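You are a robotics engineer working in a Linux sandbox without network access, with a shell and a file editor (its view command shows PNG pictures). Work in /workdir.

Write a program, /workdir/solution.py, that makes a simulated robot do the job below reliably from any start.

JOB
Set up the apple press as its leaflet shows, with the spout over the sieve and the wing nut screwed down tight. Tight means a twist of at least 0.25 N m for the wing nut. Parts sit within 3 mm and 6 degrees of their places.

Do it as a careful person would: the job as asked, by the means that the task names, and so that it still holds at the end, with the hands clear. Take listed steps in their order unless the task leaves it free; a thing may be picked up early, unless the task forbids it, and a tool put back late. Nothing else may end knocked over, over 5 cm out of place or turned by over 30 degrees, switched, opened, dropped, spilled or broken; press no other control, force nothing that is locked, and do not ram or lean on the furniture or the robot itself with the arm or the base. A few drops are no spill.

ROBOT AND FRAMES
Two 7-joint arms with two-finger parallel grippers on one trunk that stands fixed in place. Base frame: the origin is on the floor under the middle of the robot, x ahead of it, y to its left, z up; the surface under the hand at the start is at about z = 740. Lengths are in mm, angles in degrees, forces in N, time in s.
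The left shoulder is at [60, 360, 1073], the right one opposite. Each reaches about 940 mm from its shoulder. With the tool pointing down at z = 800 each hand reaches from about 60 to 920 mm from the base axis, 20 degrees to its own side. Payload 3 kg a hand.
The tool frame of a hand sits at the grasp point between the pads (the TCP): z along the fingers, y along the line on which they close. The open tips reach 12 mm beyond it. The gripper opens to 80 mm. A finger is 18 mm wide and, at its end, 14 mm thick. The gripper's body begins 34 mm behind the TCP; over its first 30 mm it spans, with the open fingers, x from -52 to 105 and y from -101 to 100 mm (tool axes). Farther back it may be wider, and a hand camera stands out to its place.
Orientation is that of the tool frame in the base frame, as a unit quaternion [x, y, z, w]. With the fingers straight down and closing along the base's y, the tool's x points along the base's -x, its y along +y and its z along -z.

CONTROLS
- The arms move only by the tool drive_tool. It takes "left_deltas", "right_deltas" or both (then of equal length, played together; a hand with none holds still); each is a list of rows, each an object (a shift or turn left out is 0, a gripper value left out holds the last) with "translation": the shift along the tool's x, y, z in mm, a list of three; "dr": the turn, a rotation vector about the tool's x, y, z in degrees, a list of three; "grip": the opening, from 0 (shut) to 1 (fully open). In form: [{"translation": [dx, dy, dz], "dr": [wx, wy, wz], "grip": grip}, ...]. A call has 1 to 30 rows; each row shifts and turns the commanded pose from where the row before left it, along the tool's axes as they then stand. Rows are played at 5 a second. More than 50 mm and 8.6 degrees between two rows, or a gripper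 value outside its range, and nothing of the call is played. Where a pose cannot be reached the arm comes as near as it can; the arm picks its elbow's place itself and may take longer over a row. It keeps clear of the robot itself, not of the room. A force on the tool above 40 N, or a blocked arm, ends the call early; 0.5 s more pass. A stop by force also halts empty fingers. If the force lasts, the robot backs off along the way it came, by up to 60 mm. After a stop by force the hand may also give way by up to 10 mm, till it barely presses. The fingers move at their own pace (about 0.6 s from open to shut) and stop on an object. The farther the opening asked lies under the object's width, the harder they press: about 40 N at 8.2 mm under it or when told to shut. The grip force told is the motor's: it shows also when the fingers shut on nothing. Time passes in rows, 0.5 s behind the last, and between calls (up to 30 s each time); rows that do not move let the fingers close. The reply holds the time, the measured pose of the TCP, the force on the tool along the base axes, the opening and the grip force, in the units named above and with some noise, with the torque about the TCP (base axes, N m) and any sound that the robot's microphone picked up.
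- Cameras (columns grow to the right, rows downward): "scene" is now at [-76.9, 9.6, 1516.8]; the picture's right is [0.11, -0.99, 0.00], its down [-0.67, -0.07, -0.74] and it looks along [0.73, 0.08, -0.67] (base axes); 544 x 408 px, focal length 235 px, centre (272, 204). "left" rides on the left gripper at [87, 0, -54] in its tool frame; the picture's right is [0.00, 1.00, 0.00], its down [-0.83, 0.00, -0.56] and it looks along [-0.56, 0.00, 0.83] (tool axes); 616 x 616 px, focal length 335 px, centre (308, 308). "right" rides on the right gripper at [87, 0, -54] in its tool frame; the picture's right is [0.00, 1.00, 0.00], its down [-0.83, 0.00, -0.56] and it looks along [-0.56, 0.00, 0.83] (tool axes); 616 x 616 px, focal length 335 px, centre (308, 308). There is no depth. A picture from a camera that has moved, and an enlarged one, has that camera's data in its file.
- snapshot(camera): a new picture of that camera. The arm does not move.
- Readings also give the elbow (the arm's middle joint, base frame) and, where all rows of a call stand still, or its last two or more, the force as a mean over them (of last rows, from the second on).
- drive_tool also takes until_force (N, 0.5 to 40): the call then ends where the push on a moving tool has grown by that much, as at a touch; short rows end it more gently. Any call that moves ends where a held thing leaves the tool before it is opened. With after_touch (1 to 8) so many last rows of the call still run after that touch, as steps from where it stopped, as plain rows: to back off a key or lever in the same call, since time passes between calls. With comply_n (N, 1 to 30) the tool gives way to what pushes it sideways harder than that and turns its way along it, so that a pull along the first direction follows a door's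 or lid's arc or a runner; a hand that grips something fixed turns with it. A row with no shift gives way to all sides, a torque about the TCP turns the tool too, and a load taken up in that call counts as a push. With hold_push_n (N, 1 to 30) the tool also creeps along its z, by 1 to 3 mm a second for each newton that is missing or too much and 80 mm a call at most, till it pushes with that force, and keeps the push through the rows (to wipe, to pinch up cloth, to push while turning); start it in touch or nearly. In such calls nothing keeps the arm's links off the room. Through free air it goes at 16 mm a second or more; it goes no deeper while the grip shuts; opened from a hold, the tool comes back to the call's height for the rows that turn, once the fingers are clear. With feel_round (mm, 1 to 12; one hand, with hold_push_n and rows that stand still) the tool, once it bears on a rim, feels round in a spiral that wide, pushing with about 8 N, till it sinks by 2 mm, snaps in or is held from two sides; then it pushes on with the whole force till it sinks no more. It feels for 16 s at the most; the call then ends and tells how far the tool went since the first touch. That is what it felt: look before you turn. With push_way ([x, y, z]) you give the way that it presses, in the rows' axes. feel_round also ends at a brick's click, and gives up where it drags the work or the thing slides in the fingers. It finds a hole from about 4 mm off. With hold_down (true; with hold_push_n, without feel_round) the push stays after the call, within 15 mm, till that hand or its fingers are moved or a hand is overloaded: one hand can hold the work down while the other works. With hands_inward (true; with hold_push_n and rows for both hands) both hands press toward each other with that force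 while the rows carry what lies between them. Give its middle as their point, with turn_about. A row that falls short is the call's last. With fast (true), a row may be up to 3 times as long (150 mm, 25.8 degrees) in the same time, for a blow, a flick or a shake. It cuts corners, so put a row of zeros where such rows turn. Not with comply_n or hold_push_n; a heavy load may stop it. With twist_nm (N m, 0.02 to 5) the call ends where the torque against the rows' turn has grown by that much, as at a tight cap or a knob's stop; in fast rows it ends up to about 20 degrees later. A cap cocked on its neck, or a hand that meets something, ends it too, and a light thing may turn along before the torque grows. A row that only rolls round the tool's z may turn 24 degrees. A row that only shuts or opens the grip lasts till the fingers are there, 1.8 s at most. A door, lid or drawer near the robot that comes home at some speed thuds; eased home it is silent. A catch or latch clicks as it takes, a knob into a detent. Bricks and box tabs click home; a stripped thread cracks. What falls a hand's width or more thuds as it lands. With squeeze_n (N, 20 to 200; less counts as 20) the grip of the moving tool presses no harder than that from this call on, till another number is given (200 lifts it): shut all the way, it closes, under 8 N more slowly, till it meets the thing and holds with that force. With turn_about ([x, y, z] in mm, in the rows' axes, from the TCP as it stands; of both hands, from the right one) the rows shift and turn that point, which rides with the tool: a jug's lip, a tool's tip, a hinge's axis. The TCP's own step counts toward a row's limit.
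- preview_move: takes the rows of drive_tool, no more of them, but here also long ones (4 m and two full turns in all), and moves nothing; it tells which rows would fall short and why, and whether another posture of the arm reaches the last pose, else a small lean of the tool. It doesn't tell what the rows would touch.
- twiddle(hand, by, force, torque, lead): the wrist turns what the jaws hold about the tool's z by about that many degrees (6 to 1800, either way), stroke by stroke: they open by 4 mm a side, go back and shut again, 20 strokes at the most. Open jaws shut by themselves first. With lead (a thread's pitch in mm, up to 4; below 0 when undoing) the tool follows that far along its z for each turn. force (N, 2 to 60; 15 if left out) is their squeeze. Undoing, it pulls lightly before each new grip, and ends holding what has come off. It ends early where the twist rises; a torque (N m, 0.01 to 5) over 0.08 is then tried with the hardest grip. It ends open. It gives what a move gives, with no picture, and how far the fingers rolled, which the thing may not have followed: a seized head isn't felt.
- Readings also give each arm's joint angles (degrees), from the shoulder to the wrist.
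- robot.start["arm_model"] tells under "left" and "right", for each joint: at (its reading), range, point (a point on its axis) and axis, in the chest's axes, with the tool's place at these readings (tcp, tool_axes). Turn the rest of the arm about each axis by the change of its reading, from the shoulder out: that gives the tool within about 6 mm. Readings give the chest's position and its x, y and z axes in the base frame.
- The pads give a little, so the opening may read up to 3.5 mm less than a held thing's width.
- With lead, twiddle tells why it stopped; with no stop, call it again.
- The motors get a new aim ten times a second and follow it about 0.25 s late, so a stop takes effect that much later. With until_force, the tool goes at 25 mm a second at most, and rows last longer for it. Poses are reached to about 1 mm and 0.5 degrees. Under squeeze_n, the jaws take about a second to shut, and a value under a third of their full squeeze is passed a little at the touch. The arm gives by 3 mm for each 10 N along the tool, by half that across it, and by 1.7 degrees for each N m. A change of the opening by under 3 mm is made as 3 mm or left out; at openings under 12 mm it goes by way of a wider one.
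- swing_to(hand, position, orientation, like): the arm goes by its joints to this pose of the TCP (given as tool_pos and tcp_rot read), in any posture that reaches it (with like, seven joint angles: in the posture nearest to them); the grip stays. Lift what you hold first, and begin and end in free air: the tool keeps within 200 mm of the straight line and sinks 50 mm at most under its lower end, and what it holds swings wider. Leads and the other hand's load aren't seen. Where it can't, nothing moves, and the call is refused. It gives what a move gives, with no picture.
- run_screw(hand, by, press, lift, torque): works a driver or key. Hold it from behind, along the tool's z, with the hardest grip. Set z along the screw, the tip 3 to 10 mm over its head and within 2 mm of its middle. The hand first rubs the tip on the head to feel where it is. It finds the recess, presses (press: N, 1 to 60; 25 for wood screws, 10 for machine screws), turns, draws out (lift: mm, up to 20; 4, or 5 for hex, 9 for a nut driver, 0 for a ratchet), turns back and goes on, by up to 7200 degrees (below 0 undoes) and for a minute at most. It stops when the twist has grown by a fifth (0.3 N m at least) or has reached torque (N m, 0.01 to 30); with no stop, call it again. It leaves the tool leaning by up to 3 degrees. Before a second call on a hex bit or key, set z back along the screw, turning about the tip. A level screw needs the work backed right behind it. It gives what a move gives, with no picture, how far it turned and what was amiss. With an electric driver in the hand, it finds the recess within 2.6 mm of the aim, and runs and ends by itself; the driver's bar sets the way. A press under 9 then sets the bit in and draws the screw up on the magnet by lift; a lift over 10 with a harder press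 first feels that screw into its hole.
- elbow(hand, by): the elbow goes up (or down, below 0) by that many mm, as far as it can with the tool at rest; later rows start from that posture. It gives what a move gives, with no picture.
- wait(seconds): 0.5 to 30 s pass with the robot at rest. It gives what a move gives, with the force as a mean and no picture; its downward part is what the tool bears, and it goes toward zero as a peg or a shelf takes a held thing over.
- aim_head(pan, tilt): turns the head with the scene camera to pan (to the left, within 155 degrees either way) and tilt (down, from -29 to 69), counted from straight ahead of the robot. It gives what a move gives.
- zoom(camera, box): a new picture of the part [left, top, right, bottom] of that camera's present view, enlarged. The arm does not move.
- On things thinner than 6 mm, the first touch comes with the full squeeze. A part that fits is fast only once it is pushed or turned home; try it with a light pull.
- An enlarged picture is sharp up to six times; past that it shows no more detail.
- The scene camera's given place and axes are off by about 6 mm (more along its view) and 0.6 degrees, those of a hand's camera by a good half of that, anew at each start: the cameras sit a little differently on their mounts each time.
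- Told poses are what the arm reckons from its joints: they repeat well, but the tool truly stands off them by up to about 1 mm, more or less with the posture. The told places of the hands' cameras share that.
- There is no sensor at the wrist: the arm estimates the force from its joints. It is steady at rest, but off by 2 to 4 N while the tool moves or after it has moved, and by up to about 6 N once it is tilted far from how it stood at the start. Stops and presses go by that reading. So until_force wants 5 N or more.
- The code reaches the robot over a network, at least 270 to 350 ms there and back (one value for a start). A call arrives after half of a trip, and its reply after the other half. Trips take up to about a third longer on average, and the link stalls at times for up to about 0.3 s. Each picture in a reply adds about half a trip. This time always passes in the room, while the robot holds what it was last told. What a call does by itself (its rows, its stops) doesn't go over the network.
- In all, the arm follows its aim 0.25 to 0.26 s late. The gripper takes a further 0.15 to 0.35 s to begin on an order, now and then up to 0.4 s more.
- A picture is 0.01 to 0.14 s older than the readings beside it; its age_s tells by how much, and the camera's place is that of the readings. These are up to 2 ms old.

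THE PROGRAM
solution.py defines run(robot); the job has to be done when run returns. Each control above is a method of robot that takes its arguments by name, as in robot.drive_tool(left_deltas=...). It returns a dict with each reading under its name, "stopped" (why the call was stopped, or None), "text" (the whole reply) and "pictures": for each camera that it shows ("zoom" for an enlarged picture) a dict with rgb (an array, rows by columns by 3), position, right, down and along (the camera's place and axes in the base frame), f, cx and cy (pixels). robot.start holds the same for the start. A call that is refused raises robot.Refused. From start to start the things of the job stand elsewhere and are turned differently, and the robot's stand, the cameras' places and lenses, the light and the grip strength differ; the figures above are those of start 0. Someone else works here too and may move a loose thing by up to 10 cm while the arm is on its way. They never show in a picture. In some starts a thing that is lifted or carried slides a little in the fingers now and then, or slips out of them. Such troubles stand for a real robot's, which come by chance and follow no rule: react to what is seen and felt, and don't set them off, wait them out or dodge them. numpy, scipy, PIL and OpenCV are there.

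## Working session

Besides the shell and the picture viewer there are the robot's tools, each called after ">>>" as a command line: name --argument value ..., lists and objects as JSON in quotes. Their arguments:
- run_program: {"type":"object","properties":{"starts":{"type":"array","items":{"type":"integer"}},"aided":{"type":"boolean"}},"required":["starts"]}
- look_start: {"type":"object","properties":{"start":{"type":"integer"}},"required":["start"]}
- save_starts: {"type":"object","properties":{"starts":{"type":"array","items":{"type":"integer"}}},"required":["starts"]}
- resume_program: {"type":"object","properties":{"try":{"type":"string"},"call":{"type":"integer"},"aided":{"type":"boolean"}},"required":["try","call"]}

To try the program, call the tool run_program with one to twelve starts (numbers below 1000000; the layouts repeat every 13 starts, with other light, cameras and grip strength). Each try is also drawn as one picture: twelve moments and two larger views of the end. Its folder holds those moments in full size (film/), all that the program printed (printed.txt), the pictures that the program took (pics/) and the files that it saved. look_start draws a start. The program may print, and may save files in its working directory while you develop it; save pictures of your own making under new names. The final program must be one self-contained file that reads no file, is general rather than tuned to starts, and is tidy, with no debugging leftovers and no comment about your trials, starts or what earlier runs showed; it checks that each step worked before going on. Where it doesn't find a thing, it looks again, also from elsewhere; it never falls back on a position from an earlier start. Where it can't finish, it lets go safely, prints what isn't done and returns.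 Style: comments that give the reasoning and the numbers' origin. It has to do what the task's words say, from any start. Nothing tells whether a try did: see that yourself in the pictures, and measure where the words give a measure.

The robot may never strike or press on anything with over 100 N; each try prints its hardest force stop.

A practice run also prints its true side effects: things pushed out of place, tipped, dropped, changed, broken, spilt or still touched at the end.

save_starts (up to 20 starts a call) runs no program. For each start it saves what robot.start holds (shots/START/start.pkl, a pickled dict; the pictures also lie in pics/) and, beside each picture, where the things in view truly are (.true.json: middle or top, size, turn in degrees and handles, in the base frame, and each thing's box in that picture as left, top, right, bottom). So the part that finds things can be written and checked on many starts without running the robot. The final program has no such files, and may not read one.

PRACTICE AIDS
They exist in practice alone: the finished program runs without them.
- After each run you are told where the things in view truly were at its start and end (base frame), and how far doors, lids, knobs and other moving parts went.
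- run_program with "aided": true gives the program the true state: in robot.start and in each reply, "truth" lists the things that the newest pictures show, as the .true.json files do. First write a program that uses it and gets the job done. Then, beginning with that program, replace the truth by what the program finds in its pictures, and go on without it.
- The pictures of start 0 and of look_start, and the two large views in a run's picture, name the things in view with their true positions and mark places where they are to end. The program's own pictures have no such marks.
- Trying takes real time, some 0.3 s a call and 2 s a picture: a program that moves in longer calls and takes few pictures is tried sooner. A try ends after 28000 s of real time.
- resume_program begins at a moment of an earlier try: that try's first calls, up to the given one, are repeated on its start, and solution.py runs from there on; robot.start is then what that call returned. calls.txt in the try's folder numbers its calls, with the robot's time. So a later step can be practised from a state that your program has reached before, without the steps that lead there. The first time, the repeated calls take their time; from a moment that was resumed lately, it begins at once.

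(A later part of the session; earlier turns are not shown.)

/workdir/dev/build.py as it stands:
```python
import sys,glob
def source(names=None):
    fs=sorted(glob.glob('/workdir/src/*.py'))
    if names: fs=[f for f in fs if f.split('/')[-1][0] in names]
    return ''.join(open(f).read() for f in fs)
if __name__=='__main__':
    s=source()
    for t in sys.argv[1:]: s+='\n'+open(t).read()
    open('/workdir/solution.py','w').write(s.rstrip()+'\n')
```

View /workdir/runs/046_start49/film.png

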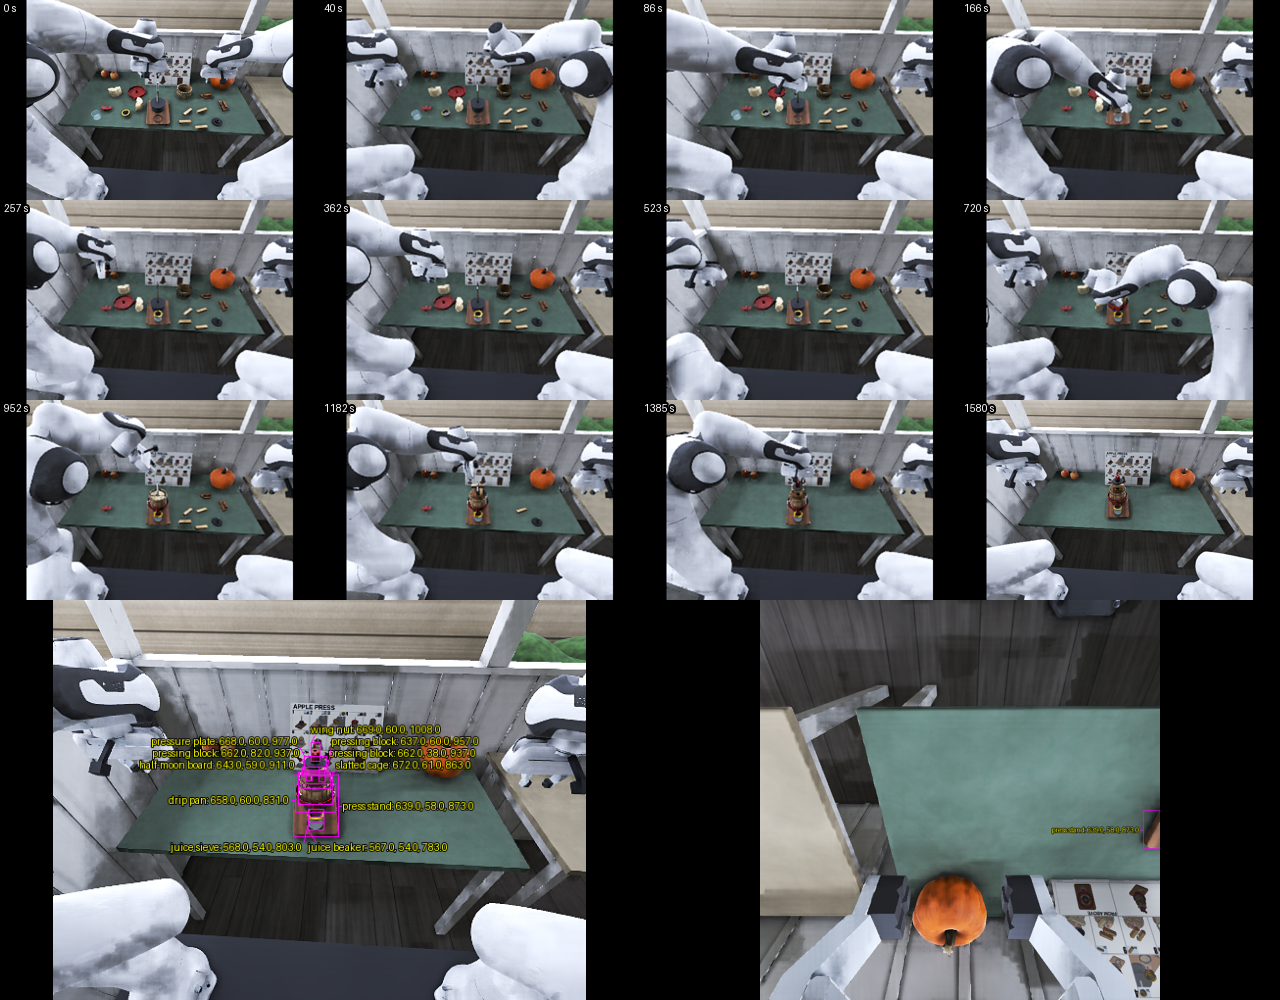

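```bash
cd /workdir && grep -n -A0 'STOP' runs/046_start49/log.txt | sed -n 2,6p | cut -c1-330; python3 dev/lg.py 046_start49 193 530 0 | grep -v 'fallen\|wait' | cut -c1-150 | head -70;  python3 dev/lg.py 046_start49 530 640 2 | grep -v 'fallen\|wait\|err' | cut -c1-150 | head -100
```

```text
--
179:  94 t=226 drive l n=3 {'until_force': 7.0} p=[732.9, 364.5, 809.1] F=[-1.0, -1.7, 0.4] M=[0.16, 0.08, -0.22] o=15.6 g=0.1 q7=-43.6 q=[12.4, 58.2, -3.4] STOP stopped in row 2 (left hand): the force on the tool changed by as much 
--
242: 132 t=326 drive l n=3 {'until_force': 7.0} p=[732.4, 364.5, 806.2] F=[-1.2, -2.4, 1.2] M=[0.15, -0.15, -0.27] o=15.6 g=0.0 q7=-39.2 q=[-0.3, 55.5, 12.8] STOP stopped in row 3 (left hand): the force on the tool changed by as much 
--
# 046_start49
193 !! confirm drip pan (array([660.76,328.16,751.31]),0,array([-0.,0.,1.])) truth ([661.0,328.0,751.0],0)
193 !! verdict drip pan False [ -84.4 -269. -80.2] 86.6 0.0
193 == inspect
 verdict sieve True [-0.4 -0.2 1. ] 0.0 0.3
208 == take drip pan left g11 cost=2.4 from [660.62 339.06 740.12] yaw -89 to [606.86 54.53 820.29] yaw -176 cpu=80
211 TROUBLE take the fingers met something on their way to a drip pan
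211 == recover
211 == search drip pan
220 !! find_at drip pan (array([660.64,327.94,751.25]),0)
233 !! confirm drip pan (array([660.56,328.1 ,751.18]),0,array([0.,0.,1.])) truth ([661.0,328.0,751.0],0)
233 !! verdict drip pan False [ -84.2 -269. -80.3] 86.6 0.0
233 == inspect
 verdict sieve True [-0.4 0. 0.8] 0.0 0.4
246 == take drip pan left g66 cost=2.6 from [660.42 339. 739.98] yaw -89 to [606.86 54.53 820.29] yaw -176 cpu=98
254 == put [606.86 54.53 820.29] -175.9
 verdict drip pan True [-0.3 -0.7 0.1] 0.0 0.6
264 == take cage right g0 cost=1.6 from [ 791.06 -158.7 740.09] yaw -156 to [606.72 54.41 823.46] yaw -158 cpu=100
272 == put [606.72 54.41 823.46] -157.9
 verdict cage True [ 0.2 -1.3 0.2] 0.1 0.2
281 == take pulp bag left g20 cost=0.8 from [780. 441.02 739.99] yaw 110 to [606.86 54.53 848.59] yaw 94 cpu=103
 284 fit bag share=0.19 d=[ 0.66 -0.63 -0. 0. 0. 0.29] at=[786.32 445.19 739.99] yaw=116.5 tilt=0.0
284 TROUBLE take a pulp bag was not where it had been
284 == recover
284 == search pulp bag
293 !! find_at pulp bag (array([790.06,365.55,776.04]),0)
306 !! confirm pulp bag (array([790.03,365.54,776.1 ]),0,array([-0.,0.,1.])) truth ([790.0,366.0,776.0],0)
306 !! verdict pulp bag False [ 297. -231.6 -83.5] 13.2 0.0
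306 == inspect
 verdict sieve True [-0.2 -0.2 0.6] 0.0 0.4
 verdict drip pan True [-0.2 -0.2 -0.6] 0.1 0.7
 verdict cage True [ 0.4 -1.5 -0.1] 0.1 0.1
319 == take pulp bag left g5 cost=0.9 from [815.3 373.42 740.1 ] yaw 107 to [606.86 54.53 848.59] yaw 94 cpu=112
326 == put [606.86 54.53 823.59] 94.1
 verdict pulp bag True [ 0.2 -0.7 0.4] -0.5 0.0
336 == true_up
349 == take pulp bag left g7 cost=2.9 from [618.14 223.13 740.01] yaw -177 to [606.86 54.53 848.59] yaw -86 cpu=116
357 == put [606.86 54.53 823.59] -85.9
 verdict pulp bag True [-1.8 -0.4 0.4] 0.3 0.3
369 == take half-moon board right g39 cost=0.6 from [ 802.43 -352.53 740.09] yaw 101 to [606.72 54.41 895.36] yaw 94 cpu=119
376 == put [606.72 54.41 895.36] 94.1
 verdict half-moon board True [-0.1 0.2 -0.5] -0.6 0.4
386 == take half-moon board right g3 cost=1.4 from [ 669.74 -445.2 740.07] yaw -177 to [606.72 54.41 895.36] yaw -86 cpu=121
393 == put [606.72 54.41 895.36] -85.9
 verdict half-moon board True [ 0.8 0.1 -0. ] 0.3 0.1
403 == take block left g11 cost=0.6 from [ 493.17 -146.53 740.05] yaw 95 to [605.2 77.47 927.49] yaw -176 cpu=123
411 == put [605.2 77.47 927.49] -175.9
 verdict block True [-0.6 -2.1 0.4] -0.2 0.2
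420 == take block right g11 cost=0.8 from [ 587.41 -174.67 740.05] yaw 134 to [608.37 31.47 927.36] yaw 4 cpu=126
428 == put [608.37 31.47 927.36] 4.1
 verdict block True [0.6 0.7 0.6] 0.1 0.8
438 == take block left g28 cost=0.5 from [ 453.87 -253.98 740.03] yaw 100 to [629.8 56.18 947.49] yaw 94 cpu=128
446 == put [629.8 56.18 947.49] 94.1
 verdict block True [ 1.3 -0.3 0.1] 0.2 0.3
456 == take block right g3 cost=0.6 from [ 608.87 -285.38 740.01] yaw -65 to [583.78 52.76 947.36] yaw -86 cpu=129
465 == put [583.78 52.76 947.36] -85.9
 verdict block True [-0.2 -0.6 0.4] -0.0 0.8
474 == take pressure plate right g3 cost=0.1 from [ 511.18 -379. 740.01] yaw -165 to [606.72 54.41 967.36] yaw -101 cpu=130
481 == put [606.72 54.41 967.36] -100.9
 verdict pressure plate True [-0. 0.9 -0.4] 0.0 1.9
491 == take wing nut left g16 cost=0.4 from [563.68 456.14 755. ] yaw -90 to [606.86 54.53 997.29] yaw 154 cpu=133
499 == put [606.86 54.53 997.29] 154.1
 verdict wing nut True [-0.5 -0.4 -0.5] 149.4 0.7
510 == screw
# 046_start49
 530 fit nut share=0.68 d=[-1.34 0.7 -0.11 0. 0. 1.64] at=[605.52 55.23 996.75] yaw=9.5 tilt=0.0
 531 t=1342 l n=1 u p=[606.7,54.3,1023.4] F=[0.5,1.1,-1.1] o=41.8
 532 t=1345 l n=10 {'twist_nm': 0.42} p=[606.8,54.5,1023.1] F=[0.0,2.1,-0.7] o=42.0
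 533 t=1346 l n=2 p=[606.7,54.1,1023.0] F=[1.2,0.0,-1.6] o=41.8
 534 t=1347 l n=1 p=[607.1,54.9,1059.3] F=[0.7,0.4,-2.2] o=41.8
 535 t=1350 l n=8 p=[607.6,55.1,1059.1] F=[0.3,0.1,-2.3] o=41.8
 536 fit nut share=0.69 d=[-2.02 0.59 1.11 -0. 0. 0.38] at=[604.84 55.12 997.86] yaw=7.2 tilt=0.0
 537 t=1354 l n=1 u p=[606.3,53.9,1024.0] F=[2.0,0.5,-1.4] o=41.8
 538 t=1356 l n=10 {'twist_nm': 0.42} p=[606.7,54.0,1024.0] F=[-1.1,2.3,-1.3] o=41.8
 539 t=1358 l n=2 p=[605.9,54.6,1024.8] F=[1.3,0.6,-1.5] o=41.8
 540 t=1359 l n=1 p=[606.6,54.2,1059.7] F=[1.3,0.4,-1.1] o=41.8
 541 t=1361 l n=8 p=[607.0,54.3,1060.1] F=[1.3,-0.6,-0.9] o=41.8
 542 fit nut share=0.61 d=[-1.99 0.76 0.74 0. -0. -0.59] at=[604.87 55.29 998.6 ] yaw=6.2 tilt=0.0
 543 t=1364 l n=1 u p=[605.8,54.1,1024.7] F=[1.2,-0.5,-2.1] o=41.8
 544 t=1367 l n=10 {'twist_nm': 0.42} p=[606.8,54.5,1024.7] F=[1.9,1.6,-2.2] o=41.8
 545 t=1368 l n=2 p=[606.4,54.6,1024.4] F=[0.7,-0.3,-1.7] o=41.8
 546 t=1369 l n=1 p=[606.8,54.4,1060.6] F=[0.7,-1.2,-0.7] o=41.8
 547 t=1372 l n=8 p=[606.7,54.6,1060.8] F=[0.2,0.3,-3.5] o=41.8
 548 fit nut share=0.54 d=[-0.99 0.96 0.18 0. 0. -0.15] at=[605.87 55.48 998.78] yaw=6.2 tilt=0.0
 549 t=1374 l n=1 u p=[606.3,54.2,1024.5] F=[0.1,-0.7,-2.1] o=41.8
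 550 t=1377 l n=10 {'twist_nm': 0.42} p=[606.2,54.8,1025.0] F=[0.2,0.3,-1.9] o=41.8
 551 t=1378 l n=2 p=[606.6,53.9,1025.2] F=[0.8,-0.8,-2.1] o=41.8
 552 t=1380 l n=1 p=[606.6,53.8,1060.7] F=[0.5,-0.5,-1.6] o=41.8
 553 t=1382 l n=8 p=[606.4,54.0,1060.6] F=[1.5,0.5,-1.2] o=41.8
 554 fit nut share=0.51 d=[-1.14 0.96 0.68 -0. -0. 0.45] at=[605.72 55.49 999.46] yaw=6.4 tilt=0.0
 555 t=1385 l n=1 u p=[606.6,54.6,1025.3] F=[0.5,-1.6,-1.1] o=41.8
 556 t=1388 l n=10 {'twist_nm': 0.42} p=[607.1,54.9,1025.8] F=[1.2,-0.6,-1.8] o=41.8
 557 t=1389 l n=2 p=[606.8,54.1,1025.7] F=[0.6,0.0,-1.6] o=41.8
 558 t=1390 l n=1 p=[607.1,55.0,1061.8] F=[1.1,1.3,-1.4] o=41.8
 559 t=1393 l n=8 p=[606.9,54.6,1061.4] F=[-0.4,0.7,-1.7] o=41.8
 560 fit nut share=0.50 d=[-1. 0.88 1.86 -0. -0. -0.64] at=[ 605.86 55.41 1001.32] yaw=4.7 tilt=0.0
 561 t=1396 l n=1 u p=[606.7,54.5,1027.5] F=[2.6,-0.1,-2.6] o=41.8
 562 t=1398 l n=10 {'twist_nm': 0.42} p=[606.8,54.8,1027.7] F=[0.5,-0.9,-1.2] o=41.8
 563 t=1400 l n=2 p=[607.2,54.0,1027.3] F=[1.3,-1.1,-1.6] o=41.8
 564 t=1401 l n=1 p=[606.8,54.7,1063.6] F=[0.4,0.6,-2.8] o=41.8
 565 t=1403 l n=8 p=[606.7,53.8,1063.9] F=[1.5,0.8,-2.0] o=41.8
 566 fit nut share=0.47 d=[ 0.07 0.15 -0.38 0. -0. 0.29] at=[ 606.93 54.68 1000.94] yaw=2.6 tilt=0.0
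 567 t=1406 l n=1 u p=[606.8,55.4,1026.4] F=[1.1,-0.6,-1.9] o=41.8
 568 t=1409 l n=10 {'twist_nm': 0.42} p=[606.4,55.0,1027.1] F=[0.3,-0.6,-1.4] o=41.8
 569 t=1410 l n=2 p=[607.3,56.1,1026.8] F=[1.3,-0.1,-1.4] o=41.8
 570 t=1411 l n=1 p=[606.6,55.5,1062.1] F=[0.1,-0.7,-1.9] o=41.8
 571 t=1414 l n=8 p=[606.8,55.1,1062.1] F=[1.0,0.8,-2.3] o=41.8
 572 fit nut share=0.47 d=[-1.03 0.47 0.75 0. -0. 0.33] at=[ 605.83 55. 1001.69] yaw=1.4 tilt=0.0
 573 t=1416 l n=1 u p=[606.6,54.0,1028.1] F=[0.8,-0.4,-2.0] o=41.8
 574 t=1419 l n=10 {'twist_nm': 0.42} p=[606.8,54.7,1028.7] F=[-0.9,0.5,-2.3] o=41.8
 575 t=1420 l n=2 p=[606.5,54.6,1028.0] F=[1.0,0.9,-2.7] o=41.8
 576 t=1422 l n=1 p=[606.1,54.1,1064.4] F=[0.5,1.3,-2.3] o=41.8
 577 t=1424 l n=8 p=[606.4,54.2,1064.4] F=[1.7,-0.2,-0.3] o=41.8
 578 fit nut share=0.40 d=[-0.78 0.51 -0.03 -0. 0. 0.78] at=[ 606.08 55.03 1001.65] yaw=0.9 tilt=0.0
578 TROUBLE screw the nut is not seen on the spindle
578 == recover
578 == inspect
 579 t=1428 l n=15 p=[614.8,148.2,1124.1] F=[-0.5,-0.3,-2.7] o=41.8
 582 t=1434 l n=12 p=[524.9,100.0,1123.6] F=[-0.5,-0.6,-0.8] o=41.8
 585 t=1439 l n=12 p=[531.1,-0.3,1124.7] F=[-0.1,-1.9,-2.5] o=41.8
 588 t=1447 l n=30 p=[566.3,66.8,1136.6] F=[1.8,2.0,-2.5] o=41.8
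 589 t=1449 l n=5 p=[570.2,74.6,1137.4] F=[2.2,0.7,-1.6] o=41.8
 verdict sieve True [-0.2 -0.1 1.3] 0.0 0.5
 verdict drip pan True [-0.1 -0.3 -0.2] 0.0 0.5
 verdict cage True [ 0.3 -1.4 0.2] 0.1 0.2
 verdict block True [-0.8 -0.4 0.1] -0.0 0.6
 verdict pressure plate True [-0.3 -0.5 -0.1] 0.1 0.9
591 !! verdict wing nut not seen
591 == search wing nut
 592 t=1457 l n=18 p=[613.3,147.9,1124.3] F=[0.8,0.3,-0.9] o=41.8
 594 t=1461 l n=12 p=[523.9,100.6,1124.2] F=[1.3,-0.9,-1.8] o=41.8
 596 t=1464 l n=12 p=[530.2,0.4,1124.1] F=[1.1,-0.8,-1.8] o=41.8
 598 t=1472 l n=30 p=[566.3,68.1,1135.4] F=[0.1,1.4,-2.0] o=41.8
 599 t=1474 l n=5 p=[569.4,75.7,1137.3] F=[2.2,1.9,-2.0] o=41.8
600 !! find_at wing nut (array([ 606.51,54.45,1007.83]),90)
 601 t=1481 l n=18 p=[614.0,147.5,1123.4] F=[-0.1,0.0,-1.9] o=41.8
 604 t=1486 l n=12 p=[524.6,99.6,1124.6] F=[0.9,0.4,-1.4] o=41.8
 607 t=1491 l n=12 p=[530.7,-0.3,1124.2] F=[1.1,2.0,-2.3] o=41.8
 610 t=1499 l n=30 p=[566.0,67.1,1135.5] F=[2.4,1.6,-2.1] o=41.8
 611 t=1501 l n=5 p=[569.8,74.7,1136.4] F=[3.1,1.1,-2.3] o=41.8
613 !! confirm wing nut (array([ 606.52,54.69,1007.94]),90,array([-0.,-0.,1.])) truth ([607.0,55.0,1008.0],0)
613 !! verdict wing nut False [-0.3 0.2 -9.3] 0.7 0.2
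613 == take wing nut left g194 cost=1.0 from [606.47 54.65 987.94] yaw 5 to [606.86 54.53 997.29] yaw -71 cpu=162
 614 t=1532 l n=30 p=[637.6,57.2,1153.1] F=[1.8,-0.2,-1.8] o=15.0
 615 t=1533 l n=1 p=[637.6,57.2,1152.9] F=[1.7,-0.3,-1.6] o=15.0
 616 fit nut share=0.64 d=[-0.27 -0.19 -0. -0. 0. -0. ] at=[606.2 54.46 987.94] yaw=4.8 tilt=0.2
 617 t=1540 l n=4 u p=[637.5,56.7,1022.2] F=[2.5,0.3,-1.6] o=15.0
 618 t=1541 l n=1 u p=[636.6,56.8,1017.8] F=[1.9,0.0,-1.1] o=15.0
 619 t=1542 l n=1 p=[636.8,57.3,1017.7] F=[2.2,0.4,-1.2] o=7.7
 620 fit nut share=0.89 d=[-0. 0.54 0.01 0.06 -0.02 0.55] at=[605.73 54.89 988.19] yaw=4.4 tilt=0.3
 621 t=1544 l n=2 {'until_force': 14.0} p=[636.6,57.3,1017.8] F=[1.4,1.1,-0.7] o=7.7 STOP1 the force on the tool 
621 TROUBLE take a wing nut is stuck
621 == recover
621 == lay_down
 622 t=1547 l n=7 p=[642.4,59.3,1018.4] F=[7.3,-0.1,-6.5] o=7.9 STOP4 the force on the tool 
622 TROUBLE lay_down the left hand was stopped on its way: stopped in row 4 (left hand): the force on the tool passed its limit at 40 N (the readings 
622 == recover
622 == lay_down
 623 t=1550 l n=7 p=[641.1,58.9,1031.9] F=[7.8,1.6,-18.7] o=7.7 STOP4 the force on the tool 
623 TROUBLE lay_down the left hand was stopped on its way: stopped in row 4 (left hand): the force on the tool passed its limit at 41 N (the readings 
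623 == recover
623 == lay_down
 624 t=1552 l n=5 p=[640.3,58.0,1034.5] F=[5.3,0.1,-19.0] o=7.7 STOP3 the force on the tool 
624 TROUBLE lay_down the left hand was stopped on its way: stopped in row 3 (left hand): the force on the tool passed its limit at 41 N (the readings 
```

```bash
cd /workdir && cat dev/t_sag.py | head -30; cat dev/common.py; ls runs/046_start49/pics | head -5; ls runs/046_start49/fits | sed -n 20,30p; for s in 39 42 51 59; do python3 dev/lg.py 046_start$s 0 2000 0 | grep -A8 'TROUBLE' | grep -v 'verdict\|fallen\|== rec\|== insp\|== search\|find_at' | cut -c1-150; done
```

```text
# in-hand measurements against the truth
__name__='x'; exec(open('/workdir/dev/edges.py').read())
class A:
    holding=True; offset=np.zeros(3)
class J(Job):
    def __init__(s): pass
    def shoot(s,arm): return Shot(None,s.tool,0)
    def view_of(s,arm,shot): return s.view
    def near(s,*a): return s.others
for name in sys.argv[1:]:
  kind=KINDS[name]; R=[]
  for run in sorted(glob.glob('/workdir/runs/034*'))+sorted(glob.glob('/workdir/runs/024*')):
    ref=None
    for f in sorted(glob.glob(run+f'/fits/*_{name}.pkl')):
        d=pickle.load(open(f,'rb'))
        if d['frame'] is None: ref=None; continue
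        d,v,o=load_fit(f); tool=d['frame']; j=J(); j.tool,j.view,j.others=tool,v,o
        a=A(); a.held=Thing(kind); a.grasp=Grasp(None,5 if name in('pan','cage') else 30,0,0); a.grip=inv(tool)@d['T'] if ref is None else ref
        ok=j.measure_grip(a,ref is None); ref=a.grip; X=tool@ref; m=apply(X,kind.shape.middle)
        tr=[t for t in pickle.load(open(f.rsplit('_',1)[0]+'_truth.pkl','rb')) if NAMES.get(t['name'])==name]
        if not tr: continue
        tr=min(tr,key=lambda t:norm(m-t['centre'])); e=m-tr['centre']; yaw=wrap(yaw_of(X)-tr['yaw']+(90 if name=='pan' else 0),kind.period) if name in('pan','bag','board','block') else 0
        R.append(np.r_[e,yaw])
        if norm(e)>2 or abs(yaw)>2.5 or not ok: print(f"{run[18:]}:{f.split('/')[-1][:4]} tilt {tr['tilt']} {tilt_of(X):.1f} {ok} {e.round(1)} yaw {yaw:.1f}")
  r=np.array(R); print(name,len(r),'median',np.median(np.abs(r),0),'p90',np.percentile(np.abs(r),90,0))
import sys; sys.path.insert(0,'/workdir/dev')
from build import source
exec(compile(source(),'src','exec'))
import pickle,glob,json,time
from PIL import Image
np.set_printoptions(precision=2,suppress=True,linewidth=170)
def tile(L,out='/tmp/m.png',cols=3,size=None):
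    if size: L=[cv2.resize(np.ascontiguousarray(i),(size,size*i.shape[0]//i.shape[1]),interpolation=cv2.INTER_AREA) for i in L]
    cols=min(cols,len(L)); h=max(i.shape[0] for i in L); w=max(i.shape[1] for i in L)
    W=np.zeros((h*((len(L)+cols-1)//cols),w*cols,3),np.uint8)
    for k,i in enumerate(L): W[h*(k//cols):h*(k//cols)+i.shape[0],w*(k%cols):w*(k%cols)+i.shape[1]]=i
    Image.fromarray(W).save(out)
def toolpose(r,h): return pose_of(Rotation.from_quat(r[h+'_tcp_rot']).as_matrix().T,r[h+'_tool_pos'])
NAMES={'press stand':'stand','juice beaker':'beaker','juice sieve':'sieve','drip pan':'pan','slatted cage':'cage','apple pulp bag':'bag','half-moon board':'board','pressing block':'block','pressure plate':'plate','wing nut':'nut'}
def true_poses(truth):
    out=[]
    for t in truth:
        n=NAMES.get(t['name']); 
        if not n: continue
        x,y,_=t['centre']; yaw=t['yaw']; z=t['foot_top_z'][0]
        T={'stand':flat_pose(x,y,z,yaw+90)@shift(30),'pan':flat_pose(x,y,z,yaw-90)@shift(-10.5),'bag':flat_pose(x,y,z,yaw)@shift(0,-27),'board':flat_pose(x,y,z,yaw)@shift(0,-27.3),
           'nut':flat_pose(x,y,z+15,yaw-180)@turn(-90*EX)@shift(0,0,-20)}.get(n,flat_pose(x,y,z,yaw))
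        out.append((n,T))
    return out
SURVEYS=sorted(glob.glob('/workdir/runs/01[12]_start*/survey.pkl'))
def draw(view,things,rgb,scale=1):
    im=cv2.resize(np.ascontiguousarray(rgb),None,fx=scale,fy=scale,interpolation=cv2.INTER_CUBIC)
    for sh,T in things:
        P,n,w,d=outline(sh,T,view,[t for t in things if t[1] is not T])
        for p,ww in zip((view.project(P)+.5)*scale-.5,w): cv2.circle(im,tuple((p*16).astype(int)),14,(0,255,255) if ww>0.41 else (255,0,255),-1,cv2.LINE_AA,4)
    return im[::-1,::-1]
def told_tool(p): return pose_of([p['right'],p['down'],p['along']],p['position'])@inv(CAMERA)
KINDS=dict(stand=STAND,pan=PAN,cage=CAGE,bag=BAG,board=BOARD,block=BLOCK,plate=PLATE,nut=NUT,sieve=SIEVE,beaker=BEAKER)
def perr(kind,T,tp):
    d=min((difference(T,X) for n,X in tp if KINDS[n] is kind),key=lambda d:norm(d[:3])); 
    return np.r_[d[:2],wrap(d[5],kind.period) if kind.period else 0]
000_left.json
000_left.png
000_right.json
000_right.png
000_scene.json
0045_beakerb.jpg
0045_beakerb.pkl
0045_truth.pkl
0047_beaker.jpg
0047_beaker.pkl
0047_truth.pkl
0051_beaker.jpg
0051_beaker.pkl
0051_truth.pkl
0055_beaker.jpg
0055_beaker.pkl
53 TROUBLE take the fingers did not close on a beaker as they should
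76 !! confirm beaker (array([516.53,207.33,764.99]),0,array([0.,0.,1.])) truth ([517.0,207.0,765.0],0)
76 == take beaker right g2 cost=0.1 from [516.53 207.33 739.99] yaw -104 to [584.9 25.77 758.08] yaw -134 cpu=19
84 == put [584.9 25.77 758.08] -133.6
--
140 TROUBLE put a drip pan slipped out of the fingers
162 !! confirm drip pan (array([736.72,258.88,751.02]),0,array([ 0.,-0.,1.])) truth ([738.0,259.0,751.0],0)
177 == take drip pan left g31 cost=2.6 from [725.93 260.39 739.82] yaw -8 to [687.34 26.93 819.77] yaw -179 cpu=74
--
317 TROUBLE put a block slipped out of the fingers
338 !! confirm block (array([ 661.2 ,-138.02,749.99]),0,array([-0.,0.,1.])) truth ([661.0,-139.0,750.0],0)
205 TROUBLE take the fingers did not close on a half-moon board as they should
228 !! confirm half-moon board (array([833.23,214.93,756.07]),0,array([-0.,0.,1.])) truth ([832.0,215.0,756.0],0)
135 TROUBLE put a pulp bag has slid too far in the fingers
135 == lay_down
164 !! confirm pulp bag (array([716.48,555.05,776.04]),0,array([0.,0.,1.])) truth ([716.0,555.0,776.0],0)
--
254 TROUBLE take a half-moon board slipped out of the fingers
275 !! confirm half-moon board (array([ 866. ,-361.68,756. ]),0,array([-0.,0.,1.])) truth ([866.0,-362.0,756.0],0)
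238 TROUBLE take the fingers did not close on a block as they should
259 !! confirm block (array([ 461.45,-210.01,750.1 ]),0,array([ 0.,-0.,1.])) truth ([462.0,-210.0,750.0],0)
```

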